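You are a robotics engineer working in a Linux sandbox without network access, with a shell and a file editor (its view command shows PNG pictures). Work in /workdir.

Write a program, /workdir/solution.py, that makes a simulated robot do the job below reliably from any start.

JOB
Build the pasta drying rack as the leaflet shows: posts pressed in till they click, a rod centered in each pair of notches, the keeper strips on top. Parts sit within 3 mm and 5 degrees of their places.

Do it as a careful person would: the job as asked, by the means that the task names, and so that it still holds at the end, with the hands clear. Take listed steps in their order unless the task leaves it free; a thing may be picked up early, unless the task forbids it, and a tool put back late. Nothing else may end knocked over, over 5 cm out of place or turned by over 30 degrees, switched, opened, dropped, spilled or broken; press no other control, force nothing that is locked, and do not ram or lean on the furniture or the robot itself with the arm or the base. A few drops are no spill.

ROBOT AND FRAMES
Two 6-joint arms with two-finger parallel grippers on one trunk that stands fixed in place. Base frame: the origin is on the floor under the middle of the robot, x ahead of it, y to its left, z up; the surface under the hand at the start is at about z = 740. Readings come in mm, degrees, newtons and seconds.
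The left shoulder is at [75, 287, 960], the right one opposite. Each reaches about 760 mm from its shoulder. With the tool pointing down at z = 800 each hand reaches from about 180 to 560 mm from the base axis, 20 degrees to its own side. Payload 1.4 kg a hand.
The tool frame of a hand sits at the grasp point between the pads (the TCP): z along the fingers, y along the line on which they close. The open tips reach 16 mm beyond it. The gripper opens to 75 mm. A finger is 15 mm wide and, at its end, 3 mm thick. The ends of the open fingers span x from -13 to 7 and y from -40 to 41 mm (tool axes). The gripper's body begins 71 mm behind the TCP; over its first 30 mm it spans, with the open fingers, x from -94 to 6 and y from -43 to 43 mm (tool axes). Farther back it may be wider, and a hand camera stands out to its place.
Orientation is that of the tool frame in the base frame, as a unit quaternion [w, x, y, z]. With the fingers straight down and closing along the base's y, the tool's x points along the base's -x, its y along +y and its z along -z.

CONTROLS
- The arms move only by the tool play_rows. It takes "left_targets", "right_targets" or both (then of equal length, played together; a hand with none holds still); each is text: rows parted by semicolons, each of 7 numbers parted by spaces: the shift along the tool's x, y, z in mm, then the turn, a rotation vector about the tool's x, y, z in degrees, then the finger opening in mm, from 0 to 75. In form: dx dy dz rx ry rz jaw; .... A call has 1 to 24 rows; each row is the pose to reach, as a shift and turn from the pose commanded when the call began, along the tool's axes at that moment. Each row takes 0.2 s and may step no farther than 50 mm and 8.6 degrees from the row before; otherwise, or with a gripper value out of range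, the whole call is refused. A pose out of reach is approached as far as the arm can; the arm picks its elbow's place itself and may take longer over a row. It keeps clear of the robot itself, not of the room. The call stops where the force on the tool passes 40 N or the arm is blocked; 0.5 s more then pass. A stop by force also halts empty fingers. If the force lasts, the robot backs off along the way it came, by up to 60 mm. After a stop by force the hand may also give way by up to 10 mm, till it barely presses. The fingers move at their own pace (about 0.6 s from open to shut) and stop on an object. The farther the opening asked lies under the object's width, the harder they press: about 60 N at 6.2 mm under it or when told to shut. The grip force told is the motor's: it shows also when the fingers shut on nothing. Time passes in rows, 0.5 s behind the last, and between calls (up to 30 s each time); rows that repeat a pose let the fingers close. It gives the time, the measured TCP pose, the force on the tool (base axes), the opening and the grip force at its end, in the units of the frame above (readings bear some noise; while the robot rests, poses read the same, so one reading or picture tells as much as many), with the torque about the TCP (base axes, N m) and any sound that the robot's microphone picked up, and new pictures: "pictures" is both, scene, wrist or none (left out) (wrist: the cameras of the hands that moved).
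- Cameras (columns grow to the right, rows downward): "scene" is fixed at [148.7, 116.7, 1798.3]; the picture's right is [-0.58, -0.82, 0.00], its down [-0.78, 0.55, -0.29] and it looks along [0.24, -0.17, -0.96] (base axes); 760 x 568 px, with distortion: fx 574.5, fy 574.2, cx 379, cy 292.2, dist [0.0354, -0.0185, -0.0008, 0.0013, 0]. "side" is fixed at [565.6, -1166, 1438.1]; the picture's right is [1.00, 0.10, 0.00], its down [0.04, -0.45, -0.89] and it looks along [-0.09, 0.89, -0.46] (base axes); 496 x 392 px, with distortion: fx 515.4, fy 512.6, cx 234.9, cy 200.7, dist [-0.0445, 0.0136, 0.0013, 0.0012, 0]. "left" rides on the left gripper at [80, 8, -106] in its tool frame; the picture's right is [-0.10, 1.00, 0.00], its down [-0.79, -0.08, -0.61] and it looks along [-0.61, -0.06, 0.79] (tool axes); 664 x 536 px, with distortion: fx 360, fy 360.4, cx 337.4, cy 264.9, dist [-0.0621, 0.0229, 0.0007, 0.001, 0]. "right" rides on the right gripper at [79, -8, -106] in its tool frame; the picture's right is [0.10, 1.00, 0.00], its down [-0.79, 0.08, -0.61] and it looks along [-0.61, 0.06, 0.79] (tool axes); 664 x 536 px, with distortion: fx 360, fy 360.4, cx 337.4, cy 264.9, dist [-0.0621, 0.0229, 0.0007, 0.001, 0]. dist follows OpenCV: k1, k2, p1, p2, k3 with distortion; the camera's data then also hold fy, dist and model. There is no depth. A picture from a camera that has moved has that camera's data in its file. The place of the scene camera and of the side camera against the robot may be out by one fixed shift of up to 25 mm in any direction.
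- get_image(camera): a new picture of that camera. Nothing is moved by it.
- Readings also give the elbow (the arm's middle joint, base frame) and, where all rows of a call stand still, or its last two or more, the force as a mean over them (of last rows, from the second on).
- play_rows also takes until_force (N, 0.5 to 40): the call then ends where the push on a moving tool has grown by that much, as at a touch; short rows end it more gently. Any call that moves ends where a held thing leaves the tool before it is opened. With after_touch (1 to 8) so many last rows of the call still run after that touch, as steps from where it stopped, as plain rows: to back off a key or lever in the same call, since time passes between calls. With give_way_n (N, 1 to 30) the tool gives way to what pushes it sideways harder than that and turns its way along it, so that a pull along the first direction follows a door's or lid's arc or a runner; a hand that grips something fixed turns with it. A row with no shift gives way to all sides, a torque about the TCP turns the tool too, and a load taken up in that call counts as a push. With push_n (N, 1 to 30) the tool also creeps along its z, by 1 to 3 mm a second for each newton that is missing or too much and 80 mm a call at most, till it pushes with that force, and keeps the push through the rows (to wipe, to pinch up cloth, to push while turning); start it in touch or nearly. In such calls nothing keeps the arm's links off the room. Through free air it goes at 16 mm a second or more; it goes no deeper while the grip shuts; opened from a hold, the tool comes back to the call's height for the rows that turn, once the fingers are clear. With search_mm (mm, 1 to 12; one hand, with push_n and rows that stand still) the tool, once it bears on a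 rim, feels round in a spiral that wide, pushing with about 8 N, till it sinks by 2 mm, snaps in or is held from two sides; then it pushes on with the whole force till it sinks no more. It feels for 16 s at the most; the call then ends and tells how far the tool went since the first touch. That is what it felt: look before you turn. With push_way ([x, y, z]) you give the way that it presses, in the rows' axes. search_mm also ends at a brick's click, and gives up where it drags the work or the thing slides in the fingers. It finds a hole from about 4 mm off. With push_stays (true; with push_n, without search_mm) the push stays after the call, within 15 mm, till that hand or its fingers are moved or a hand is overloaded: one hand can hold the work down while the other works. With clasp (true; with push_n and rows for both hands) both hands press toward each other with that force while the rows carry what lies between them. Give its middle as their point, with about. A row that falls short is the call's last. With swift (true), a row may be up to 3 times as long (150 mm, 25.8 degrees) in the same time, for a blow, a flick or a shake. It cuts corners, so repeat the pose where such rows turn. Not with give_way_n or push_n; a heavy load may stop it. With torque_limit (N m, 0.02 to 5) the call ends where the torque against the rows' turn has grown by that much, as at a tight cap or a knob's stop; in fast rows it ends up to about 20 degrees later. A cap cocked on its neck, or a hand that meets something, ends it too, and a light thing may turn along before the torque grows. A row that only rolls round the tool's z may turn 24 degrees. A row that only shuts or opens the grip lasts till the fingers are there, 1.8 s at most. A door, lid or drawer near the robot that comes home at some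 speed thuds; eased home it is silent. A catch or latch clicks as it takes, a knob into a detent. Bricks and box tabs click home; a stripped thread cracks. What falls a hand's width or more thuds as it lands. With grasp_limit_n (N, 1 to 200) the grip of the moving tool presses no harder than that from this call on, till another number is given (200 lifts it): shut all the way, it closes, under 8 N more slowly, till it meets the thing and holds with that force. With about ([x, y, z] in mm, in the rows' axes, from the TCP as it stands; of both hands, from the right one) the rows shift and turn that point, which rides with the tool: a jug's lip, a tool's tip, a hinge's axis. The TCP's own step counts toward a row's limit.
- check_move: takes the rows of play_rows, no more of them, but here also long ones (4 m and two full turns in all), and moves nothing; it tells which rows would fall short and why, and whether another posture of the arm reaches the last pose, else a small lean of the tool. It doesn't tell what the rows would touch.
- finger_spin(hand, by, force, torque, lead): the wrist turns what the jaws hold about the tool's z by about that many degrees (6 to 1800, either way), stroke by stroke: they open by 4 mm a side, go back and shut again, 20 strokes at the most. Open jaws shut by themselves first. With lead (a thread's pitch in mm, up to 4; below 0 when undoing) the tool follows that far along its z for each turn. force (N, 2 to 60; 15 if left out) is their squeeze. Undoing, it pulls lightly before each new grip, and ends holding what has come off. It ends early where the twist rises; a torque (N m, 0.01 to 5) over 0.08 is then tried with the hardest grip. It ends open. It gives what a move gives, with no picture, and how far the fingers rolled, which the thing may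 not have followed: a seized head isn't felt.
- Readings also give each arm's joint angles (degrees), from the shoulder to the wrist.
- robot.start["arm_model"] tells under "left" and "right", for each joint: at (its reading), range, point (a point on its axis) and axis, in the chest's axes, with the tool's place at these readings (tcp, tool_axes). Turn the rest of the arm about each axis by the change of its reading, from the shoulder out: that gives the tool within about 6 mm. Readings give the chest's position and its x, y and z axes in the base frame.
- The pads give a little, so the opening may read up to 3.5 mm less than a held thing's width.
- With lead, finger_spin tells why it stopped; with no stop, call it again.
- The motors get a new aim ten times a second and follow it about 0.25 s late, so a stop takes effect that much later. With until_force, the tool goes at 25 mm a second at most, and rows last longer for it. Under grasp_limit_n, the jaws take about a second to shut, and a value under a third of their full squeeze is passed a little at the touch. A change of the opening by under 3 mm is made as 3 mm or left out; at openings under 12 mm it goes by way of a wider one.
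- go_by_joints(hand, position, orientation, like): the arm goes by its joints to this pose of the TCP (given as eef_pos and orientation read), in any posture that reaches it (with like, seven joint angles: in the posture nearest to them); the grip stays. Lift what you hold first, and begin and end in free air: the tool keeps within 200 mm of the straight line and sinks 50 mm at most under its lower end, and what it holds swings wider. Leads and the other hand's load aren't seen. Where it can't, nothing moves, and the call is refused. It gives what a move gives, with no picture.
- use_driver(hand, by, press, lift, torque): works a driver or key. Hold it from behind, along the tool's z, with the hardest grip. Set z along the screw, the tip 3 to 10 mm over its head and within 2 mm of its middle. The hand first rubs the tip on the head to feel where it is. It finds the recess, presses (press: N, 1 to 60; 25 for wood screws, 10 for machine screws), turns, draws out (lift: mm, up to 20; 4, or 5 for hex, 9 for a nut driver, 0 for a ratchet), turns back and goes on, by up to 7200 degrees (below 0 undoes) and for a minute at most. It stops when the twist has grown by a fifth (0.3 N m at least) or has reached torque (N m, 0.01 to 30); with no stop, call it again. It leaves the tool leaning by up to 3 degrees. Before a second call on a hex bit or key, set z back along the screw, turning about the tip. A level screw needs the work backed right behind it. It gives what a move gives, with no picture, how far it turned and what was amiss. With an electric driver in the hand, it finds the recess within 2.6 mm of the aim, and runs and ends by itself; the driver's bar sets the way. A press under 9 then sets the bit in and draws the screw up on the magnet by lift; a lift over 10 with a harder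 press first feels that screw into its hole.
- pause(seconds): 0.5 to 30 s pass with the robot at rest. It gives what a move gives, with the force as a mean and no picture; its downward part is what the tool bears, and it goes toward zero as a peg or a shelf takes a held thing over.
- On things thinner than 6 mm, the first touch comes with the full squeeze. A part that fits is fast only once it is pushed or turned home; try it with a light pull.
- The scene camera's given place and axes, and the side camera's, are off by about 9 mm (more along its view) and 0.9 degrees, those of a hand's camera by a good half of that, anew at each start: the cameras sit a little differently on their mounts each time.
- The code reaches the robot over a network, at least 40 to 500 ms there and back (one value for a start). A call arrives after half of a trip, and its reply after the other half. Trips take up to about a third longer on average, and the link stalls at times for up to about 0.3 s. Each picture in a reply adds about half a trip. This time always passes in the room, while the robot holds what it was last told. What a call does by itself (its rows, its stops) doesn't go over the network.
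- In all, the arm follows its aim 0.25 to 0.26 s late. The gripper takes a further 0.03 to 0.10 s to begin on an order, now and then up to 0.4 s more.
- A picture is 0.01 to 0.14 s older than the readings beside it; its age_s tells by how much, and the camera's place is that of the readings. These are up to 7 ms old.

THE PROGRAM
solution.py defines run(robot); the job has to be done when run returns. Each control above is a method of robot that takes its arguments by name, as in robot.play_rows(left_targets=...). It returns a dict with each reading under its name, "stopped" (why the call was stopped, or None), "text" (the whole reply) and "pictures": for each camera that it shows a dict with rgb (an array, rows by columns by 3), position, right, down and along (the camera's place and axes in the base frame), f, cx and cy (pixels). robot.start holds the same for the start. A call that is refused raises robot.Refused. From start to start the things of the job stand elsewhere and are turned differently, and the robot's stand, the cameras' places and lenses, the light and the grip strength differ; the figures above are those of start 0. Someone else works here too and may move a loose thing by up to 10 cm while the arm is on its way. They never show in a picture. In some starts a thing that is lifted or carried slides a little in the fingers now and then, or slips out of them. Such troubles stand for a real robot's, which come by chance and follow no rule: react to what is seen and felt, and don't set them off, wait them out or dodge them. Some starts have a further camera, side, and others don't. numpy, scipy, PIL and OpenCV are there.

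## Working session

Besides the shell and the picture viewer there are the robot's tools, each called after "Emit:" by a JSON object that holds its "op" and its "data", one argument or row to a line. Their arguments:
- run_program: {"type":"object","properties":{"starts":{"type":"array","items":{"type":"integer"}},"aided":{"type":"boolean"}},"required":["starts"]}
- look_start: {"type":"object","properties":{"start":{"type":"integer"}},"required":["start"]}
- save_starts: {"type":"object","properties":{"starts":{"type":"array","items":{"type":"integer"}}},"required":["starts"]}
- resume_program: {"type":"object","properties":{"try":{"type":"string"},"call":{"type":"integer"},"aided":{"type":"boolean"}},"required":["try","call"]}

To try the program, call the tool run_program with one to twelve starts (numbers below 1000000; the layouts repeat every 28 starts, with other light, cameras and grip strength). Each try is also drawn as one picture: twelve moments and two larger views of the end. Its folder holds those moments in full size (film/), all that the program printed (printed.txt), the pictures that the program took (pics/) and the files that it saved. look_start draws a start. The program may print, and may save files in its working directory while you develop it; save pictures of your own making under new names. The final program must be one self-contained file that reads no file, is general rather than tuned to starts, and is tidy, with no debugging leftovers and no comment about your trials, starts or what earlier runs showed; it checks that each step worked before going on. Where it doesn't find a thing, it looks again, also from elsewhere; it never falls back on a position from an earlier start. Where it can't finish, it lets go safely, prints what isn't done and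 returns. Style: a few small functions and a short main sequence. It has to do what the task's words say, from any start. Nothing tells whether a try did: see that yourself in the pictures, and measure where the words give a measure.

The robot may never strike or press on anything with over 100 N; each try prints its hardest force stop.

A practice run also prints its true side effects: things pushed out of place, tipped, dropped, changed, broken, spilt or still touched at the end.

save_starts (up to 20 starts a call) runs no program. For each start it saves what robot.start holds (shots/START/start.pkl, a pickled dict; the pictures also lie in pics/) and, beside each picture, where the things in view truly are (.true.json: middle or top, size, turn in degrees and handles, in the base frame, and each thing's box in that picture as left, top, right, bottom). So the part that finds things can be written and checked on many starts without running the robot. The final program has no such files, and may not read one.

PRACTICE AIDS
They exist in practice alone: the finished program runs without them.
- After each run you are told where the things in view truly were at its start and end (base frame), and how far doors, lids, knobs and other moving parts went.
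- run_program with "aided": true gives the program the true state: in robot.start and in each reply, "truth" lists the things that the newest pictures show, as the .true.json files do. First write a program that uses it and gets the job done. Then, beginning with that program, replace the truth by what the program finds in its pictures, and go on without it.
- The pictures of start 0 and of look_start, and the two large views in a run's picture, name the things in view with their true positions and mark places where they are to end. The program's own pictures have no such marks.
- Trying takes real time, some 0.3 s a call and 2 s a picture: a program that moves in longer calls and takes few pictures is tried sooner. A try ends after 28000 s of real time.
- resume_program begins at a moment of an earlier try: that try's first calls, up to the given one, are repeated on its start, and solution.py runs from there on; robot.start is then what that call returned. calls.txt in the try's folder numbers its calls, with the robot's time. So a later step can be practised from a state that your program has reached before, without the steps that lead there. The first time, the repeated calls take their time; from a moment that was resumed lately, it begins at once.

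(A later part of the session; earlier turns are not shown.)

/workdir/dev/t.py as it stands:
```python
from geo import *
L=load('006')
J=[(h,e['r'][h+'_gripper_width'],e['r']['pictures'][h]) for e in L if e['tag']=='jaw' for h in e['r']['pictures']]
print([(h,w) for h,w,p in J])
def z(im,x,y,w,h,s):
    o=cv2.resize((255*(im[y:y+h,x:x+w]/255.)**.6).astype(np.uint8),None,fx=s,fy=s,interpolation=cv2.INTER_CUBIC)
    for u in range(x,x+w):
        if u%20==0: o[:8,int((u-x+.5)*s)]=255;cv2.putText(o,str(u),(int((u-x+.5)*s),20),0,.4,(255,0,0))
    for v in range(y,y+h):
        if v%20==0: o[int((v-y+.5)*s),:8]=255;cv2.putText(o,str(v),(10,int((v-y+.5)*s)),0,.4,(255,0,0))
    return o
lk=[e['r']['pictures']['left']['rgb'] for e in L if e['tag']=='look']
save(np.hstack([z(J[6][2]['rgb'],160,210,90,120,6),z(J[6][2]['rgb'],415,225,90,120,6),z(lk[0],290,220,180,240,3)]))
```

View /workdir/pics/m.png

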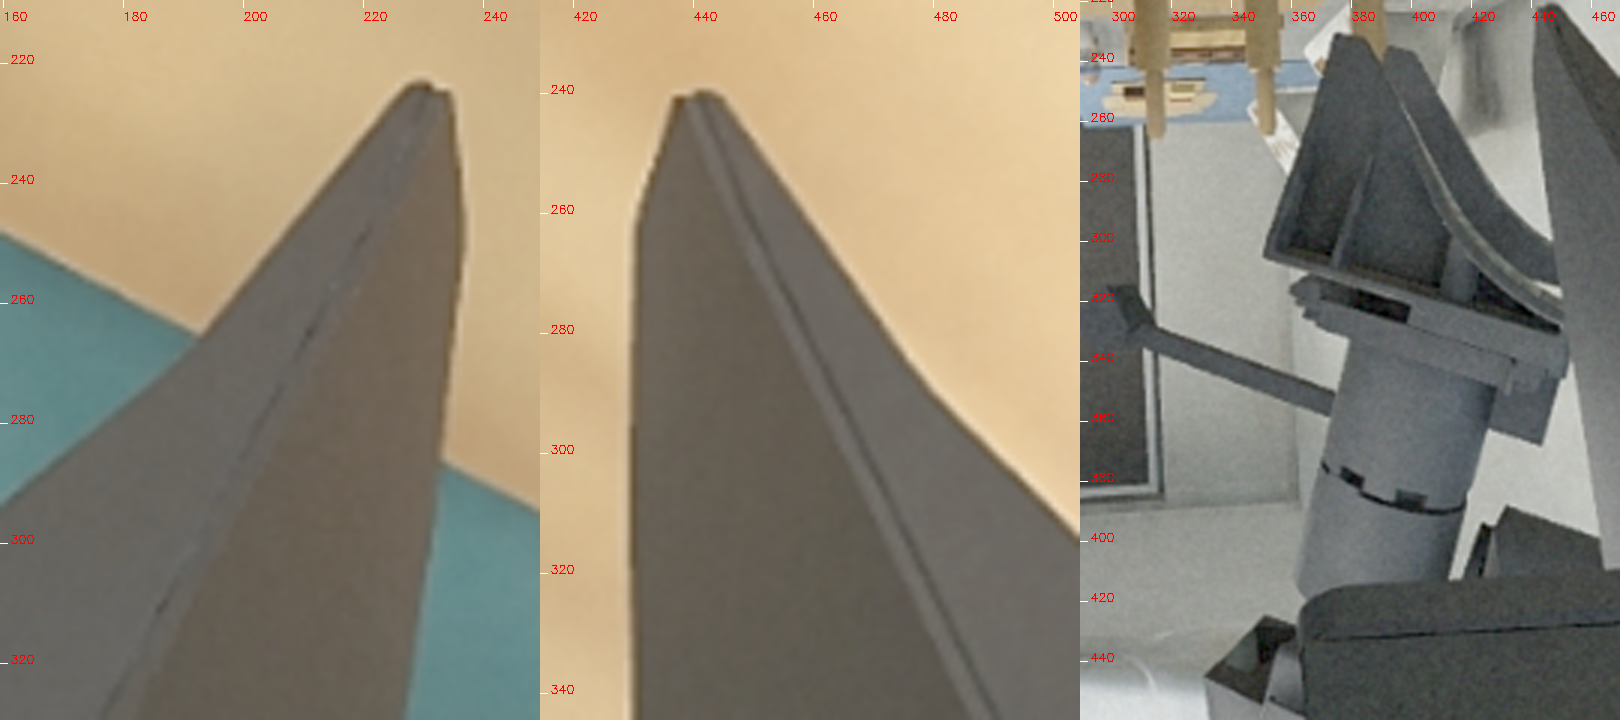

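```bash
cd /workdir; ls; ls dev runs; wc -l dev/*.py; cat dev/base.py dev/mv.py
```

```text
dev
k0.py
pics
runs
shots
solution.py
start0
summ.py
dev:
arm006.pkl
base.py
cal0.pkl
cal0.py
e1.py
e2.py
geo.py
mont.py
mv.py
t.py
t2.py
vis.py

runs:
003_start10
004_start1
005_start1
006_start1
   56 dev/base.py
   28 dev/cal0.py
   12 dev/e1.py
   42 dev/e2.py
   20 dev/geo.py
   13 dev/mont.py
   35 dev/mv.py
   13 dev/t.py
   32 dev/t2.py
  226 dev/vis.py
  477 total
import numpy as np, pickle, time
from scipy.spatial.transform import Rotation as Rot
np.set_printoptions(precision=2,suppress=True,linewidth=200)
SIDE={'left':1,'right':-1}
def rv(v): return Rot.from_rotvec(np.asarray(v,float),degrees=True).as_matrix()
def vr(R): return Rot.from_matrix(R).as_rotvec(degrees=True)
def Rx(a): return rv([a,0,0])
def Ry(a): return rv([0,a,0])
def Rz(a): return rv([0,0,a])
def T_(R=None,p=None):
    T=np.eye(4)
    if R is not None: T[:3,:3]=R
    if p is not None: T[:3,3]=p
    return T
inv=np.linalg.inv
LO=np.array([-148,-88,2,-88,2,-118.]);HI=np.array([173,118,175,88,178,118.])
def fk(h,q,chain=False):
    s=SIDE[h]
    T1=T_(Rz(-s*q[0]),[60,300*s,960])
    T2=T1@T_(Ry(q[1]),[20,0,0])
    T3=T2@T_(Ry(q[2]-90),[0,0,264])
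    T4=T3@T_(Ry(q[3]),[245,0,60])
    T5=T4@T_(Rz(s*(q[4]-90)),[74,0,0])
    T6=T5@T_(Rx(-s*q[5]))
    T=T6@T_(Ry(90),[166.3,0,-44])
    return [T1,T2,T3,T4,T5,T6,T] if chain else T
def ik(h,T):
    s=SIDE[h];R=T[:3,:3]
    w=T[:3,3]-44*R[:,0]-166.3*R[:,2]-[60,300*s,960]
    az=np.arctan2(w[1],w[0]);A=Rz(-np.degrees(az))@R;z=A[:,2]
    yaw=np.arcsin(np.clip(z[1],-1,1));pit=np.arctan2(-z[2],z[0])
    r=np.hypot(w[0],w[1])-20-74*np.cos(pit);hh=w[2]+74*np.sin(pit)
    d=np.hypot(r,hh);L2=np.hypot(245,60)
    c=(264**2+L2**2-d*d)/(2*264*L2)
    if abs(c)>1: return None
    el=np.degrees(np.arccos(c));b=np.degrees(np.arccos(np.clip((264**2+d*d-L2**2)/(2*264*d),-1,1)))
    q2=90-np.degrees(np.arctan2(hh,r))-b
    q3=180-el+np.degrees(np.arctan2(60,245))
    q4=np.degrees(pit)-q2-(q3-90)
    B=(Ry(np.degrees(pit))@Rz(np.degrees(yaw))).T@A@Ry(-90)
    return np.array([-s*np.degrees(az),q2,q3,q4,90+s*np.degrees(yaw),-s*np.degrees(np.arctan2(B[2,1],B[1,1]))])
def margin(h,T):
    q=ik(h,T)
    if q is None: return -99
    return min((q-LO).min(),(HI-q).min(),q[2]-25)
def tool(p,az=0,tilt=0,roll=0,side=0):
    """az: heading, tilt: forward from straight down, roll about z"""
    return T_(Rz(az)@Ry(180-tilt)@Rx(side)@Rz(roll),p)
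def pose_of(r,h):
    q=r[h+'_orientation'];return T_(Rot.from_quat(list(q[1:])+[q[0]]).as_matrix(),r[h+'_eef_pos'])
def q_of(r,h): return np.delete(np.array(r[h+'_joint angles'],float),2)
def cam_of(p): return T_(np.array([p['right'],p['down'],p['along']]).T,p['position'])
def jac(h,q):
    Ts=fk(h,q,True);s=SIDE[h];p=Ts[6][:3,3]
    ax=[-s*Ts[0][:3,2],Ts[1][:3,1],Ts[2][:3,1],Ts[3][:3,1],s*Ts[4][:3,2],-s*Ts[5][:3,0]]
    return np.array([np.r_[np.cross(a,p-T[:3,3]),a] for a,T in zip(ax,Ts)]).T

LOG=[]
class Bot:
    def __init__(s,robot):
        s.r=robot;s.last=robot.start
        s.cmd={h:pose_of(robot.start,h) for h in SIDE};s.jaw={h:75 for h in SIDE}
    def log(s,r,tag=''):
        s.last=r
        LOG.append(dict(tag=tag,cmd={h:s.cmd[h].copy() for h in SIDE},r={k:v for k,v in r.items() if k not in('scene','side','left','right')}))
    def rows(s,h,poses,jaw=None,tag='',**kw):
        if jaw is not None: s.jaw[h]=jaw
        out=[]
        for P in poses:
            D=inv(s.cmd[h])@P
            out.append(' '.join('%.2f'%v for v in [*D[:3,3],*vr(D[:3,:3]),s.jaw[h]]))
        r=s.r.play_rows(**{h+'_targets':'; '.join(out)},**kw)
        s.cmd[h]=poses[-1] if not r['stopped'] else pose_of(r,h)
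        s.log(r,tag)
        return r
    def line(s,A,B,step=40,turn=7):
        w=vr(A[:3,:3].T@B[:3,:3]);d=B[:3,3]-A[:3,3]
        n=int(max(1,np.ceil(np.linalg.norm(d)/step),np.ceil(np.linalg.norm(w)/turn)))
        return [T_(A[:3,:3]@rv(w*k/n),A[:3,3]+d*k/n) for k in range(1,n+1)]
    def go(s,h,B,step=40,hold=1,pictures='none',**kw):
        P=s.line(s.cmd[h],B,step)+[B]*hold
        while P:
            r=s.rows(h,P[:24],pictures=pictures if len(P)<=24 else 'none',**kw);P=P[24:]
            if r['stopped']: print('STOP',r['stopped']);break
        return r
    def err(s,h):
        P=pose_of(s.last,h);return np.r_[P[:3,3]-s.cmd[h][:3,3],vr(P[:3,:3]@s.cmd[h][:3,:3].T)]
def dump(name='log.pkl'): pickle.dump(LOG,open(name,'wb'))
def run(robot):
    try: main(robot)
    finally: dump()
```

```bash
cd /workdir; cat dev/vis.py dev/geo.py dev/mont.py
```

```text
from base import *
import cv2
X_,Y_,Z_=np.eye(3)
OUTLINE,CREASE,HOLE,FINGER=range(4)
def move(T,P): return np.asarray(P)@T[:3,:3].T+T[:3,3]
def unit(v): return v/np.maximum(np.linalg.norm(v,axis=-1,keepdims=True),1e-9)
def nudge(d): return T_(rv(d[3:]),d[:3])

class Shape:
    def __init__(s):
        s.edges=[];s.rings=[];s.solids=[]
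    def line(s,a,b,n1,n2,step=3.,kind=OUTLINE,margin=1.5):
        a,b=np.array(a,float),np.array(b,float);L=np.linalg.norm(b-a);t=(b-a)/L
        for d in np.linspace(margin,L-margin,max(2,int(L/step))): s.edges.append([*(a+d*t),*t,*n1,*n2,kind])
    def box(s,lo,hi,step=3.):
        lo,hi=np.array(lo,float),np.array(hi,float);I=np.eye(3)
        for i in range(3):
            j,k=(i+1)%3,(i+2)%3
            for u in (0,1):
                for v in (0,1):
                    a=lo.copy();a[j]=(lo,hi)[u][j];a[k]=(lo,hi)[v][k];b=a.copy();b[i]=hi[i]
                    s.line(a,b,I[j]*(2*u-1),I[k]*(2*v-1),step)
        s.solids.append((lo,hi,False));return s
    def circle(s,c,r,up,kind,n=20):
        for a in np.arange(n)*2*np.pi/n:
            o=np.array([np.cos(a),np.sin(a),0])
            s.edges.append([*(c+r*o),*np.cross(Z_,o),0,0,up,*(-o if kind==HOLE else o),kind])
    def barrel(s,z0,z1,r,r1=None):
        r1=r if r1 is None else r1
        n=max(2,int((z1-z0)/2.5))
        for f in (np.arange(n)+.5)/n: s.rings.append([z0+f*(z1-z0),r+f*(r1-r),(r1-r)/(z1-z0)])
        m=min(r,r1);s.solids.append((np.array([-m,-m,z0]),np.array([m,m,z1]),True))
    def done(s):
        s.edges=np.array(s.edges).reshape(-1,13);s.rings=np.array(s.rings).reshape(-1,3);return s
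    def seen_from(s,eye):
        """points, tangents, outward directions and kinds of the edges that face the eye"""
        P,t,n1,n2=np.split(s.edges[:,:12],4,1);kind=s.edges[:,12].astype(int)
        v=unit(eye-P);a,b=(v*n1).sum(1),(v*n2).sum(1)
        keep=np.where(kind==HOLE,a>.2,np.maximum(a,b)>.1)
        out=np.where((kind==HOLE)[:,None],n2,n1+n2)
        kind=np.where((kind==OUTLINE)&(np.minimum(a,b)>0.02),CREASE,kind)
        keep&=~((kind==CREASE)&(np.minimum(a,b)<.1))
        res=[(P[keep],t[keep],out[keep],kind[keep])]
        z,r,slope=s.rings.T;d=np.hypot(*eye[:2])
        if len(z) and d>r.max()+5:
            for sign in (-1,1):
                ang=np.arctan2(eye[1],eye[0])+sign*np.arccos(np.clip((r+slope*(eye[2]-z))/d,-1,1))
                o=np.c_[np.cos(ang),np.sin(ang),0*ang]
                res.append((o*r[:,None]+np.outer(z,Z_),Z_+o*slope[:,None],o,np.full(len(z),OUTLINE)))
        return [np.concatenate(x) for x in zip(*res)]
    def hides(s,P,eye,grow=-.4):
        D=eye-P;D=np.where(np.abs(D)<1e-6,1e-6,D);hit=np.zeros(len(P),bool)
        for lo,hi,rnd in s.solids:
            a,b=(lo-grow-P)/D,(hi+grow-P)/D;t0,t1=np.minimum(a,b).max(1),np.maximum(a,b).min(1)
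            if rnd:
                dd=(D[:,:2]**2).sum(1);m=-(P[:,:2]*D[:,:2]).sum(1)/dd
                w=m*m-((P[:,:2]**2).sum(1)-(hi[0]+grow)**2)/dd
                root=np.sqrt(np.abs(w))*np.sign(w);t0,t1=np.maximum(t0,m-root),np.minimum(t1,m+root)
            hit|=(t1>t0)&(t1>0)&(t0<1)
        return hit

def project(pic,C,X):
    Y=(X-C[:3,3])@C[:3,:3];z=np.maximum(Y[:,2],1e-3);x=np.clip(Y[:,0]/z,-3,3);y=np.clip(Y[:,1]/z,-3,3)
    k1,k2,p1,p2,_=pic['dist'];r2=x*x+y*y;rr=np.minimum(r2,2.5);k=1+k1*rr+k2*rr*rr
    return np.c_[pic['cx']+pic['f']*(x*k+2*p1*x*y+p2*(r2+2*x*x)),pic['cy']+pic['fy']*(y*k+p1*(r2+2*y*y)+2*p2*x*y)]

def warmth(c):
    return (c[...,0]-.5*(c[...,1]+c[...,2]))/(c.sum(-1)/3+12)

def edge_profiles(img,uv,n,kind,reach):
    """how much each place along the normals looks like the expected edge"""
    s=np.arange(-reach-4,reach+4.01,.5);t=n[:,::-1]*[1,-1]
    prof=0
    for k in (-1,0,1):
        xy=((uv+k*t)[:,None]+s[None,:,None]*n[:,None]).astype(np.float32)
        prof=prof+cv2.remap(img,xy[...,0],xy[...,1],cv2.INTER_LINEAR,borderMode=cv2.BORDER_REPLICATE)/3
    m=len(s);cut=lambda A,o:A[:,8+o:m-8+o]
    grad=np.zeros(prof.shape[:2],np.float32);grad[:,2:-2]=np.linalg.norm(prof[:,4:]+prof[:,3:-1]-prof[:,1:-3]-prof[:,:-4],axis=2)/2
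    w=warmth(prof);lum=prof.mean(2)
    wi,wo,li,lo=cut(w,-4),cut(w,4),cut(lum,-4),cut(lum,4)
    g,gm,gp=cut(grad,0),cut(grad,-1),cut(grad,1)
    peak=(g>gm)&(g>=gp)&(g>=cut(grad,-2))&(g>=cut(grad,2))
    ramp=lambda x,a,b:np.clip((x-a)/(b-a),0,1)
    contrast=g/(li+lo+30)*2
    wood=ramp(wi,.04,.14);shade=ramp(contrast,.06,.2)
    k=kind[:,None]
    like=np.where(k==OUTLINE,wood*np.maximum(ramp(wi-wo,.08,.3)*ramp(wo,.3,.1)*ramp(contrast,.04,.12),.5*shade*ramp(wo,.04,.14)),
         np.where(k==CREASE,.6*wood*shade*ramp(wo,.04,.14),
         np.where(k==HOLE,wood*ramp((li-lo)/(li+5),.1,.35),
                  ramp(np.abs(wi),.25,.15)*ramp(li,130,90)*ramp(contrast,.08,.25))))
    where=s[8:-8]+.25*(gm-gp)/np.minimum(gm-2*g+gp,-1e-3)*peak
    like=like*peak
    best=np.argsort(-like,1)[:,:max(3,int(reach//3))]
    return np.take_along_axis(where,best,1),np.take_along_axis(like,best,1)

class Frame:
    def __init__(s,world,local,sigma,parent=None,shape=None,name=''):
        s.world,s.shape,s.name=world,shape,name;s.at=world.add(s,6);s.place(local,sigma,parent)
    def place(s,local,sigma,parent=None):
        s.local,s.parent=local.copy(),parent;s.world.forget(s.at,sigma)
    def pose(s): return s.local if s.parent is None else s.parent.pose()@s.local
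    def shift(s,d): s.local=s.local@nudge(d)
    def state(s): return s.local
    def restore(s,v): s.local=v
    def derive(s,X,g,J):
        T=s.pose();J[:,s.at]+=np.c_[g@T[:3,:3],np.radians(np.cross(X-T[:3,3],g))@T[:3,:3]]
        if s.parent is not None: s.parent.derive(X,g,J)

class World:
    def __init__(s):
        s.P=np.zeros((0,0));s.frames=[];s.rng=np.random.default_rng(0)
    def add(s,frame,n):
        s.frames.append(frame);s.P=np.pad(s.P,(0,n));return np.arange(len(s.P)-n,len(s.P))
    def forget(s,at,sigma):
        s.P[at]=0;s.P[:,at]=0;s.P[at,at]=np.square(sigma)+1e-8
    def blur(s,at,sigma): s.P[at,at]+=np.square(sigma)
    def shift(s,d):
        for f in s.frames: f.shift(d[f.at])
    def edges(s,pic,cam,parts,blockers,mask):
        C=cam.pose();eye=C[:3,3];out=[];h,w=pic['rgb'].shape[:2]
        for i,part in enumerate(parts):
            T=part.pose();P,t,o,kind=part.shape.seen_from(move(inv(T),eye))
            X=move(T,P);uv=project(pic,C,X)
            ok=(uv[:,0]>4)&(uv[:,0]<w-5)&(uv[:,1]>4)&(uv[:,1]<h-5)
            if mask is not None: ok[ok]=mask[uv[ok,1].astype(int),uv[ok,0].astype(int)]==0
            out.append((X[ok],t[ok]@T[:3,:3].T,o[ok]@T[:3,:3].T,kind[ok],uv[ok],np.full(ok.sum(),i)))
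        X,t,o,kind,uv,who=[np.concatenate(x) for x in zip(*out)]
        G=np.stack([project(pic,C,X+.1*e)-uv for e in np.eye(3)],2)*10
        tt=np.einsum('nij,nj->ni',G,t);n=unit(tt)[:,::-1]*[1,-1]
        n*=np.where(np.einsum('ni,nij,nj->n',n,G,o)<0,-1,1)[:,None]
        ok=np.ones(len(X),bool)
        for T,shape in blockers:
            I=inv(T);ok[ok]=~shape.hides(move(I,X[ok]),move(I,eye))
        g=np.einsum('ni,nij->nj',n,G)[ok];X,who=X[ok],who[ok]
        weight=np.minimum(1,np.linalg.norm(tt[ok],axis=1)*.75)
        J=np.zeros((len(X),len(s.P)));cam.derive(X,-g,J)
        for i,part in enumerate(parts):
            k=np.flatnonzero(who==i);Jp=np.zeros((len(k),len(s.P)));part.derive(X[k],g[k],Jp);J[k]+=Jp
        return uv[ok],n[ok],kind[ok],who,weight,J,X
    def guess(s,A,u0,where,like,weight):
        """best of many poses, each drawn by taking some edges at their word"""
        U,sv,Vt=np.linalg.svd(A,full_matrices=False);k=max(1,int((np.abs(U*sv).max(0)>.4).sum()))
        B=U[:,:k]*sv[:k];m=-Vt[:k]@u0;rng=s.rng;tries=[np.zeros((1,k)),m[None]]
        appeal=like.max(1)*weight
        for _ in range(30):
            Z=np.tile(m,(12,1));S=np.eye(k)
            for _ in range(min(k+4,20)):
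                var=((B@S)*B).sum(1);p=appeal*np.minimum(var,25)*(var>.5)
                if p.sum()<=0: break
                i=rng.choice(len(p),p=p/p.sum());e=where[i]-(Z@B[i])[:,None]
                odds=np.log(like[i]+1e-9)-e*e/(2*var[i]+1)+rng.gumbel(size=e.shape)
                e=e[np.arange(len(Z)),odds.argmax(1)]*(odds.max(1)>-5)
                K=S@B[i]/(var[i]+.3);Z=Z+np.outer(e,K);S=S-np.outer(K,S@B[i])
            tries.append(Z)
        Z=np.vstack(tries)
        def score(Z):
            e=where[None]-(Z@B.T).astype(np.float32)[:,:,None]
            return ((like*np.exp(-e*e/3)).max(2)*weight).sum(1)-((Z-m)**2).sum(1)*1.0
        top=[]
        for z in Z[np.argsort(-score(Z))[:8]]:
            for width in (2,1.5,1,1):
                r,w=s.match(where-(B@z)[:,None],like,width);w=w*weight
                z=np.linalg.solve(np.eye(k)+(B.T*w)@B,m+(B.T*w)@(r+B@z))
            top.append(z)
        top=np.array(top);return Vt[:k].T@top[score(top).argmax()]
    @staticmethod
    def match(where,like,width):
        v=like*np.exp(-where**2/(2*width**2));j=v.argmax(1);i=np.arange(len(j));return where[i,j],v[i,j]
    def fit(s,pic,cam,parts,blockers,mask=None):
        img=pic['rgb'].astype(np.float32);S=np.linalg.cholesky(s.P+1e-9*np.eye(len(s.P)));u=np.zeros(len(S))
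        for it in range(5):
            uv,n,kind,who,weight,J,X=s.edges(pic,cam,parts,blockers(),mask)
            if len(uv)<8: s.shift(-S@u);return None
            A=J@S;spread=np.percentile(np.linalg.norm(A,axis=1),95)
            reach=int(np.clip(3*spread,5,60)) if it==0 else int(np.clip(1.5*spread,5,25)) if it==1 else 4
            where,like=edge_profiles(img,uv,n,kind,reach)
            du=s.guess(A,u,where,like,weight) if it<2 and spread>1 else 0*u
            for width in (1.5,1,.8):
                r,w=s.match(where-(A@du)[:,None],like,width);W=w*weight/1.0**2
                H=np.eye(len(u))+(A.T*W)@A;du=np.linalg.solve(H,(A.T*W)@(r+A@du)-u)
            u=u+du;s.shift(S@du)
        s.P=S@np.linalg.solve(H,S.T)
        hit=(w>.15)&(np.abs(r)<1.3)
        return dict(uv=uv,n=n,kind=kind,who=who,r=r,w=w,hit=hit,weight=weight,X=X,u=u)
def draw(pic,res,scale=1):
    im=cv2.resize(pic['rgb'],None,fx=scale,fy=scale,interpolation=cv2.INTER_CUBIC)
    if res is not None:
      for p,h in zip(res['uv'],res['hit']):
        x,y=np.round((p+.5)*scale-.5).astype(int);im[y:y+1+(scale>1),x:x+1+(scale>1)]=(0,255,0) if h else (255,0,255)
    return im

SPAN=160;GAUGE=62
def base_shape(holes=True):
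    s=Shape().box([-180,-85,3],[180,85,26.7],4)
    if holes:
      for x in (-SPAN,SPAN):
        for y in (-GAUGE,GAUGE): s.circle(np.array([x,y,26.7]),6.25,1,HOLE)
    return s.done()
def bar_shape(h,holes=True):
    s=Shape().box([-180,-11,0],[180,11,h])
    if holes:
      for x in (-SPAN,SPAN): s.circle(np.array([x,0,h]),6.5,1,HOLE)
    return s.done()
def rod_shape():
    s=Shape();s.barrel(-110,110,6)
    for e in (-1,1): s.circle(np.array([0,0,110*e]),6,e,OUTLINE)
    return s.done()
def post_shape():
    s=Shape();s.barrel(0,186,11);s.barrel(186,222,6);s.barrel(222,228,6,3.5)
    s.circle(np.array([0,0,186]),11,1,OUTLINE);s.circle(np.array([0,0,228]),3.5,1,OUTLINE,10)
    return s.done()

def rail_shape():
    s=Shape();cuts=[-180]+[32*k+e*6.5 for k in range(-4,5) for e in (-1,1)]+[180]
    for e in (-1,1):
        s.line([-180,11*e,0],[180,11*e,0],-Z_,e*Y_)
        for z,n in ((0,-Z_),(22,Z_)): s.line([180*e,-11,z],[180*e,11,z],n,e*X_,2)
        for f in (-1,1): s.line([180*e,11*f,0],[180*e,11*f,22],e*X_,f*Y_,2)
        s.circle(np.array([SPAN*e,0,22]),6.55,1,HOLE);s.circle(np.array([SPAN*e,0,0]),6.55,-1,HOLE)
        for i,(a,b) in enumerate(zip(cuts,cuts[1:])):
            z=10 if i%2 else 22
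            s.line([a,11*e,z],[b,11*e,z],Z_,e*Y_,margin=3)
            if i%2:
                for x,n in ((a,X_),(b,-X_)): s.line([x,11*e,10],[x,11*e,20],n,e*Y_)
    s.solids=[(np.array([a,-11,10]),np.array([b,11,22]),False) for a,b in zip(cuts[::2],cuts[1::2])]+[(np.array([-180,-11,0]),np.array([180,11,10]),False)]
    return s.done()
from base import *
import cv2,json,glob
from scipy.optimize import least_squares
def proj(pic,C,X):
    Y=(np.atleast_2d(X)-C[:3,3])@C[:3,:3];x=Y[:,0]/Y[:,2];y=Y[:,1]/Y[:,2]
    k1,k2,p1,p2,_=pic['dist'];r2=x*x+y*y;k=1+k1*r2+k2*r2*r2
    return np.c_[pic['cx']+pic['f']*(x*k+2*p1*x*y+p2*(r2+2*x*x)),pic['cy']+pic['fy']*(y*k+p1*(r2+2*y*y)+2*p2*x*y)]
def rays(pic,uv):
    K=np.array([[pic['f'],0,pic['cx']],[0,pic['fy'],pic['cy']],[0,0,1]])
    n=cv2.undistortPoints(np.array(uv,float).reshape(-1,1,2),K,np.array(pic['dist'],float)).reshape(-1,2)
    return np.c_[n,np.ones(len(n))]
def onz(pic,C,uv,z):
    d=rays(pic,uv)@C[:3,:3].T
    return C[:3,3]+d*((z-C[2,3])/d[:,2])[:,None]
def rect(pic,C,T,xs,ys):
    X,Y=np.meshgrid(xs,ys);P=np.c_[X.ravel(),Y.ravel(),0*X.ravel()]@T[:3,:3].T+T[:3,3]
    uv=proj(pic,C,P).reshape(*X.shape,2).astype(np.float32)
    return cv2.remap(pic['rgb'],uv[...,0],uv[...,1],cv2.INTER_CUBIC)
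def load(run): return pickle.load(open(glob.glob(f'/workdir/runs/{run}*/log.pkl')[0],'rb'))
def save(im,name='m'): cv2.imwrite(f'/workdir/pics/{name}.png',im[...,::-1])
import sys,cv2,numpy as np
def mont(files,out,cols=3,scale=1.0,label=True):
    L=[]
    for f in files:
        im=cv2.imread(f) if isinstance(f,str) else f
        if L and im.shape!=L0: im=cv2.resize(im,(L0[1],L0[0]))
        if not L: L0=im.shape
        if label and isinstance(f,str): cv2.putText(im,f.split('/')[-1][:-4],(4,16),0,0.55,(0,255,255),2)
        L.append(cv2.resize(im,None,fx=scale,fy=scale,interpolation=cv2.INTER_AREA if scale<1 else cv2.INTER_CUBIC))
    while len(L)%cols: L.append(L[0]*0)
    cv2.imwrite(out,np.vstack([np.hstack(L[i:i+cols]) for i in range(0,len(L),cols)]))
if __name__=='__main__':
    mont(sys.argv[3:],'/workdir/pics/m.png',int(sys.argv[1]),float(sys.argv[2]))
```

View /workdir/start0/pics/000_scene.png

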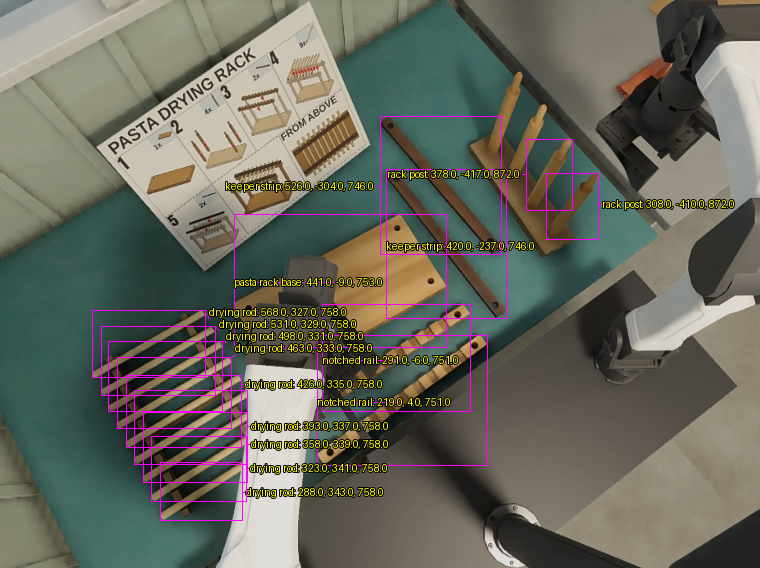

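```bash
cd /workdir; cat dev/cal0.py dev/t2.py dev/e2.py; cat summ.py; cat shots/0/pics/*scene*.true.json | head -60; ls runs/006_start1 runs/006_start1/pics | head -80
```

```text
from vis import *
from geo import load,save,rect
def mk(truth,holes):
    W=World();parts=[]
    for t in truth:
        c=np.array(t['centre']);n=t['name'];R=Rz(t['yaw']);pl=[.5,.5,0,0,0,.4]
        if n=='pasta rack base': parts.append(Frame(W,T_(R,[c[0],c[1],740]),pl,shape=Shape().box([-180,-85,3],[180,85,27],4).done() if not holes else base_shape(),name=n))
        if n=='notched rail': parts.append(Frame(W,T_(R,[c[0],c[1],740]),pl,shape=rail_shape(),name=n))
        if n=='keeper strip': parts.append(Frame(W,T_(R,[c[0],c[1],740]),pl,shape=bar_shape(12,holes),name=n))
        if n=='drying rod': parts.append(Frame(W,T_(R@Ry(90),c),[.3,.5,.5,.4,0,0],shape=rod_shape(),name=n))
    return W,parts
def ownmask(pic):
    im=cv2.blur(pic['rgb'],(3,3)).astype(np.float32);m=np.zeros((536,664),np.uint8)
    cv2.fillPoly(m,[np.array([[215,200],[285,200],[285,420],[405,410],[405,200],[470,200],[664,380],[664,535],[0,535],[0,400]])],1)
    return m
if __name__=='__main__':
  import sys
  L=load(sys.argv[1]);W,parts=mk(L[0]['r']['truth'],True);cam=Frame(W,np.eye(4),1)
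  for rep in range(2):
   rs=[]
   for i,e in enumerate(L):
    if e['tag'] not in('cal','back') or (rep==0 and i%4): continue
    for h,pic in e['r']['pictures'].items():
        C=cam_of(pic);C[:3,:3]=Rot.from_matrix(C[:3,:3]).as_matrix();cam.place(C,[10,10,10,2,2,2])
        res=W.fit(pic,cam,parts,lambda:[(p.pose(),p.shape) for p in parts],ownmask(pic))
        if res and res['hit'].mean()>.6: rs.append(dict(h=h,C0=C,C=cam.pose(),P=W.P[np.ix_(cam.at,cam.at)],q=q_of(e['r'],h),qc=ik(h,e['cmd'][h]),qprev=q_of(L[i-1]['r'],h),T=pose_of(e['r'],h),tag=e['tag']))
        else: print('bad',res and res['hit'].mean())
  pickle.dump(rs,open('arm%s.pkl'%sys.argv[1],'wb'))
from vis import *
import sys
from scipy.optimize import least_squares
rs=pickle.load(open('arm%s.pkl'%sys.argv[1],'rb'))
exec(open('t.py').read().split('rs=pickle')[1].split('\n',1)[1].split('for h in SIDE')[0])
def fk2(h,q,e):
    s=SIDE[h];N=[nudge(x) for x in e.reshape(5,6)]
    return T_(None,[60,300*s,960])@N[0]@T_(Rz(-s*q[0]))@T_(Ry(q[1]),[20,0,0])@N[1]@T_(Ry(q[2]-90),[0,0,264])@N[2]@T_(Ry(q[3]),[245,0,60])@N[3]@T_(Rz(s*(q[4]-90)),[74,0,0])@N[4]@T_(Rx(-s*q[5]))@T_(Ry(90),[166.3,0,-44])
for h in SIDE:
    R=[r for r in rs if r['h']==h]
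    if not R: continue
    D=np.mean([inv(r['T'])@r['C0'] for r in R],0);D[:3,:3]=Rot.from_matrix(D[:3,:3]).as_matrix()
    for r in R: r['qq']=ik(h,r['C0']@inv(D));r['g']=grav(h,r['qq']);r['dir']=np.clip((r['qc']-r['qq'])/[.2,.6,.4,.5,.4,.3],-1,1)
    print('vision sd',np.median([np.sqrt(np.diag(r['P'])) for r in R],0))
    def res(y,idx,raw=False):
        o=[];x=np.zeros(72);x[idx]=y
        for r in R:
            dq=x[:6]+x[12:18]*r['g']+x[18:24]*r['dir']+x[24:30]*(r['qq']-[0,30,90,30,90,0])/57+x[30:36]*np.tanh(r['g']/.02)
            T=fk2(h,r['qq']+dq,x[36:66]);C=T@nudge(x[6:12])@D
            if raw: o.append(np.r_[move(r['C']@inv(C),T[:3,3])-T[:3,3],vr(r['C'][:3,:3]@C[:3,:3].T)])
            else:
                E=inv(C)@r['C'];o.append(np.r_[E[:3,3],vr(E[:3,:3])*4])
        return np.array(o) if raw else np.r_[np.ravel(o),y*.05]
    idx=list(range(12))+[18]
    y=least_squares(res,np.zeros(len(idx)),args=(idx,)).x
    for it in range(9):
        # linearised greedy selection
        full=list(range(66));x=np.zeros(66);x[idx]=y;r0=res(x,full);J=np.array([(res(x+1e-3*e,full)-r0)/1e-3 for e in np.eye(66)]).T
        c=[(np.linalg.lstsq(J[:,idx+[k]],-r0)[1].sum(),k) for k in range(66) if k not in idx];c.sort()
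        idx.append(c[0][1]);y=least_squares(res,np.r_[y,0],args=(idx,)).x
        print(h,[(round(a),k) for a,k in c[:3]],res(y,idx,1).std(0))
    print(dict(zip(idx,np.round(y,2).tolist())))

def main(robot):
    b=Bot(robot)
    for h,s in (('left',1),('right',-1)):
        P=tool([400,300*s,1000],0,25)
        q=Rot.from_matrix(P[:3,:3]).as_quat()
        r=robot.go_by_joints(hand=h,position=list(P[:3,3]),orientation=[q[3],q[0],q[1],q[2]]);b.cmd[h]=P;b.log(r,'gbj');print(r['text'][-300:],b.err(h))
    # friction: steps in joint space
    h='left';q0=ik(h,b.cmd[h])
    for d in [3,3.2,3.4,3.6,3.8,3.6,3.4,3.2,3.0,2.8,2.6,2.4,2.2,2.0,1.8,1.6,1.8,2.0,2.2,2.4,2.6,2.8,3.0,3.2,3.4,-3,3,-3]:
        r=b.rows(h,b.line(b.cmd[h],fk(h,q0+d))+[fk(h,q0+d)]*2,tag='fr',pictures='wrist')

    for h,s in (('left',1),('right',-1)):
        o='right' if h=='left' else 'left'
        b.go(o,tool([300,-480*s,1060],-20*s,35))
        b.go(h,tool([440,60*s+60,1000],-20*s,20))
        b.go(h,tool([440,60-60*(s<0),830],-40*s,0))
        for j in (75,55,35,15,0,75): b.rows(h,[b.cmd[h]]*4,jaw=j,tag='jaw',pictures='wrist')
        b.go(h,tool([420,60-60*(s<0),930],-40*s,10))
        rng=np.random.default_rng(1)
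        n=0
        while n<30:
            az=rng.uniform(-50,10)*s;t=rng.uniform(-10,40);ro=rng.uniform(-90,90);sd=rng.uniform(-25,25)
            P=tool([0,0,0],az,t,ro,sd);d=P[:3,:3]@[-.61,0,.79]
            if d[2]>-.5: continue
            zc=rng.uniform(1000,1150);c=np.array([440,60,767])+rng.uniform(-40,40,3)*[1,1,0]
            d2=P[:3,:3]@[-.35,0,.93]
            P[:3,3]=c-d2*(zc-767)/-d2[2]-P[:3,:3]@[80,0,-106]
            if margin(h,P)<6 or P[2,3]<880 or P[1,3]<-120 or P[0,3]>540: continue
            qa=ik(h,b.cmd[h]);qb=ik(h,P);m=int(np.ceil(max(np.abs(qb-qa)*[1.6,1.6,1.6,1.3,1,1])/5))
            path=[fk(h,qa+(qb-qa)*k/m) for k in range(1,m+1)]
            if min(p[2,3] for p in path)<860 or m>22 or max(np.linalg.norm(vr(a[:3,:3].T@c[:3,:3])) for a,c in zip([b.cmd[h]]+path,path))>8.5: continue
            r=b.rows(h,path+[P]*2,pictures='wrist',tag='cal');n+=1
            if n%5==0:
                dq=rng.choice([-1,1],6)*3
                for sg in (1,-1):
                    b.rows(h,[fk(h,qb+sg*dq*k/3) for k in (1,2,3,3,2,1)]+[P,P,P],pictures='wrist',tag='back')
        b.go(h,tool([400,60*s+60,1000],0,20))
    # look at each other
    b.go('right',tool([420,-100,1000],30,20));b.go('left',tool([330,150,1050],-80,50),pictures='wrist',tag='look')
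    b.go('right',tool([420,-100,1000],30,20,90));b.go('left',tool([330,150,1050],-80,50),pictures='both',tag='look')
    dump()
import json,pickle,glob,numpy as np
for s in range(28):
    d=pickle.load(open(f'shots/{s}/start.pkl','rb'))
    T={}
    for f in glob.glob(f'shots/{s}/pics/*.true.json'):
        for t in json.load(open(f))['things']:
            T[(t['name'],tuple(t['centre']))]=t
    print('==',s,list(d['pictures']),d['left_eef_pos'],d['right_eef_pos'],'scene',d['pictures']['scene']['position'],d['pictures']['scene']['rgb'].shape,d['pictures']['scene']['f'], d['pictures']['left']['f'])
    for n in ['pasta rack base','notched rail','keeper strip','rack post','drying rod']:
        L=[t for k,t in sorted(T.items()) if k[0]==n]
        if n=='drying rod': print('  ',n,len(L),L[0]['size'],[(t['centre'],t['yaw']) for t in (L[0],L[-1])])
        else: print('  ',n,L[0]['size'] if L else None,[(t['centre'],t['yaw']) for t in L])
    print('   other',set(k[0] for k in T)-set(['pasta rack base','notched rail','keeper strip','rack post','drying rod']))
{"time_s": 0.0, "things": [{"name": "pasta rack base", "centre": [441.0, -9.0, 753.0], "size": [360.0, 170.0, 27.0], "yaw": 85.0, "tilt": 0, "foot_top_z": [740.0, 767.0], "box": [234, 214, 446, 347]}, {"name": "notched rail", "centre": [291.0, -6.0, 751.0], "size": [360.0, 22.0, 22.0], "yaw": -92.0, "tilt": 0, "foot_top_z": [740.0, 762.0], "box": [322, 304, 470, 411]}, {"name": "keeper strip", "centre": [420.0, -237.0, 746.0], "size": [360.0, 22.0, 12.0], "yaw": 0.0, "tilt": 0, "foot_top_z": [740.0, 752.0], "box": [386, 169, 506, 318]}, {"name": "notched rail", "centre": [219.0, 4.0, 751.0], "size": [360.0, 22.0, 22.0], "yaw": -89.0, "tilt": 0, "foot_top_z": [740.0, 762.0], "box": [317, 335, 487, 465]}, {"name": "keeper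 strip", "centre": [526.0, -304.0, 746.0], "size": [360.0, 22.0, 12.0], "yaw": 2.0, "tilt": 0, "foot_top_z": [740.0, 752.0], "box": [380, 116, 501, 254]}, {"name": "drying rod", "centre": [288.0, 343.0, 758.0], "size": [220.0, 12.0, 12.0], "yaw": -93.0, "tilt": 11, "foot_top_z": [751.0, 765.0], "box": [160, 462, 242, 520]}, {"name": "drying rod", "centre": [323.0, 341.0, 758.0], "size": [220.0, 12.0, 12.0], "yaw": -93.0, "tilt": 11, "foot_top_z": [751.0, 765.0], "box": [151, 436, 246, 501]}, {"name": "drying rod", "centre": [358.0, 339.0, 758.0], "size": [220.0, 12.0, 12.0], "yaw": -93.0, "tilt": 11, "foot_top_z": [751.0, 765.0], "box": [143, 412, 247, 482]}, {"name": "drying rod", "centre": [393.0, 337.0, 758.0], "size": [220.0, 12.0, 12.0], "yaw": -93.0, "tilt": 11, "foot_top_z": [751.0, 765.0], "box": [134, 390, 247, 464]}, {"name": "drying rod", "centre": [426.0, 335.0, 758.0], "size": [220.0, 12.0, 12.0], "yaw": -93.0, "tilt": 11, "foot_top_z": [751.0, 765.0], "box": [126, 375, 241, 447]}, {"name": "drying rod", "centre": [463.0, 333.0, 758.0], "size": [220.0, 12.0, 12.0], "yaw": -93.0, "tilt": 11, "foot_top_z": [751.0, 765.0], "box": [117, 357, 231, 428]}, {"name": "drying rod", "centre": [498.0, 331.0, 758.0], "size": [220.0, 12.0, 12.0], "yaw": -93.0, "tilt": 11, "foot_top_z": [751.0, 765.0], "box": [108, 341, 222, 411]}, {"name": "drying rod", "centre": [531.0, 329.0, 758.0], "size": [220.0, 12.0, 12.0], "yaw": -93.0, "tilt": 11, "foot_top_z": [751.0, 765.0], "box": [101, 326, 215, 395]}, {"name": "drying rod", "centre": [568.0, 327.0, 758.0], "size": [220.0, 12.0, 12.0], "yaw": -93.0, "tilt": 11, "foot_top_z": [751.0, 765.0], "box": [92, 310, 205, 377]}, {"name": "rack post", "centre": [308.0, -410.0, 872.0], "size": [22.0, 22.0, 248.0], "yaw": -96.0, "tilt": 0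, "foot_top_z": [748.0, 996.0], "box": [546, 173, 598, 239]}, {"name": "rack post", "centre": [378.0, -417.0, 872.0], "size": [22.0, 22.0, 248.0], "yaw": -96.0, "tilt": 0, "foot_top_z": [748.0, 996.0], "box": [526, 139, 572, 210]}]}runs/006_start1:
calls.txt
film
film.png
log.pkl
pics
printed.txt
solution.py

runs/006_start1/pics:
000_left.json
000_left.png
000_right.json
000_right.png
000_scene.json
000_scene.png
000_side.json
000_side.png
003_left.json
003_left.png
004_left.json
004_left.png
006_left.json
006_left.png
007_left.json
007_left.png
008_left.json
008_left.png
009_left.json
009_left.png
011_left.json
011_left.png
012_left.json
012_left.png
013_left.json
013_left.png
014_left.json
014_left.png
016_left.json
016_left.png
017_left.json
017_left.png
018_left.json
018_left.png
019_left.json
019_left.png
021_left.json
021_left.png
022_left.json
022_left.png
023_left.json
023_left.png
024_left.json
024_left.png
026_left.json
026_left.png
027_left.json
027_left.png
028_left.json
028_left.png
029_left.json
029_left.png
031_left.json
031_left.png
032_left.json
032_left.png
033_left.json
033_left.png
034_left.json
034_left.png
036_left.json
036_left.png
037_left.json
037_left.png
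042_left.json
042_left.png
044_left.json
044_left.png
045_left.json
045_left.png
```

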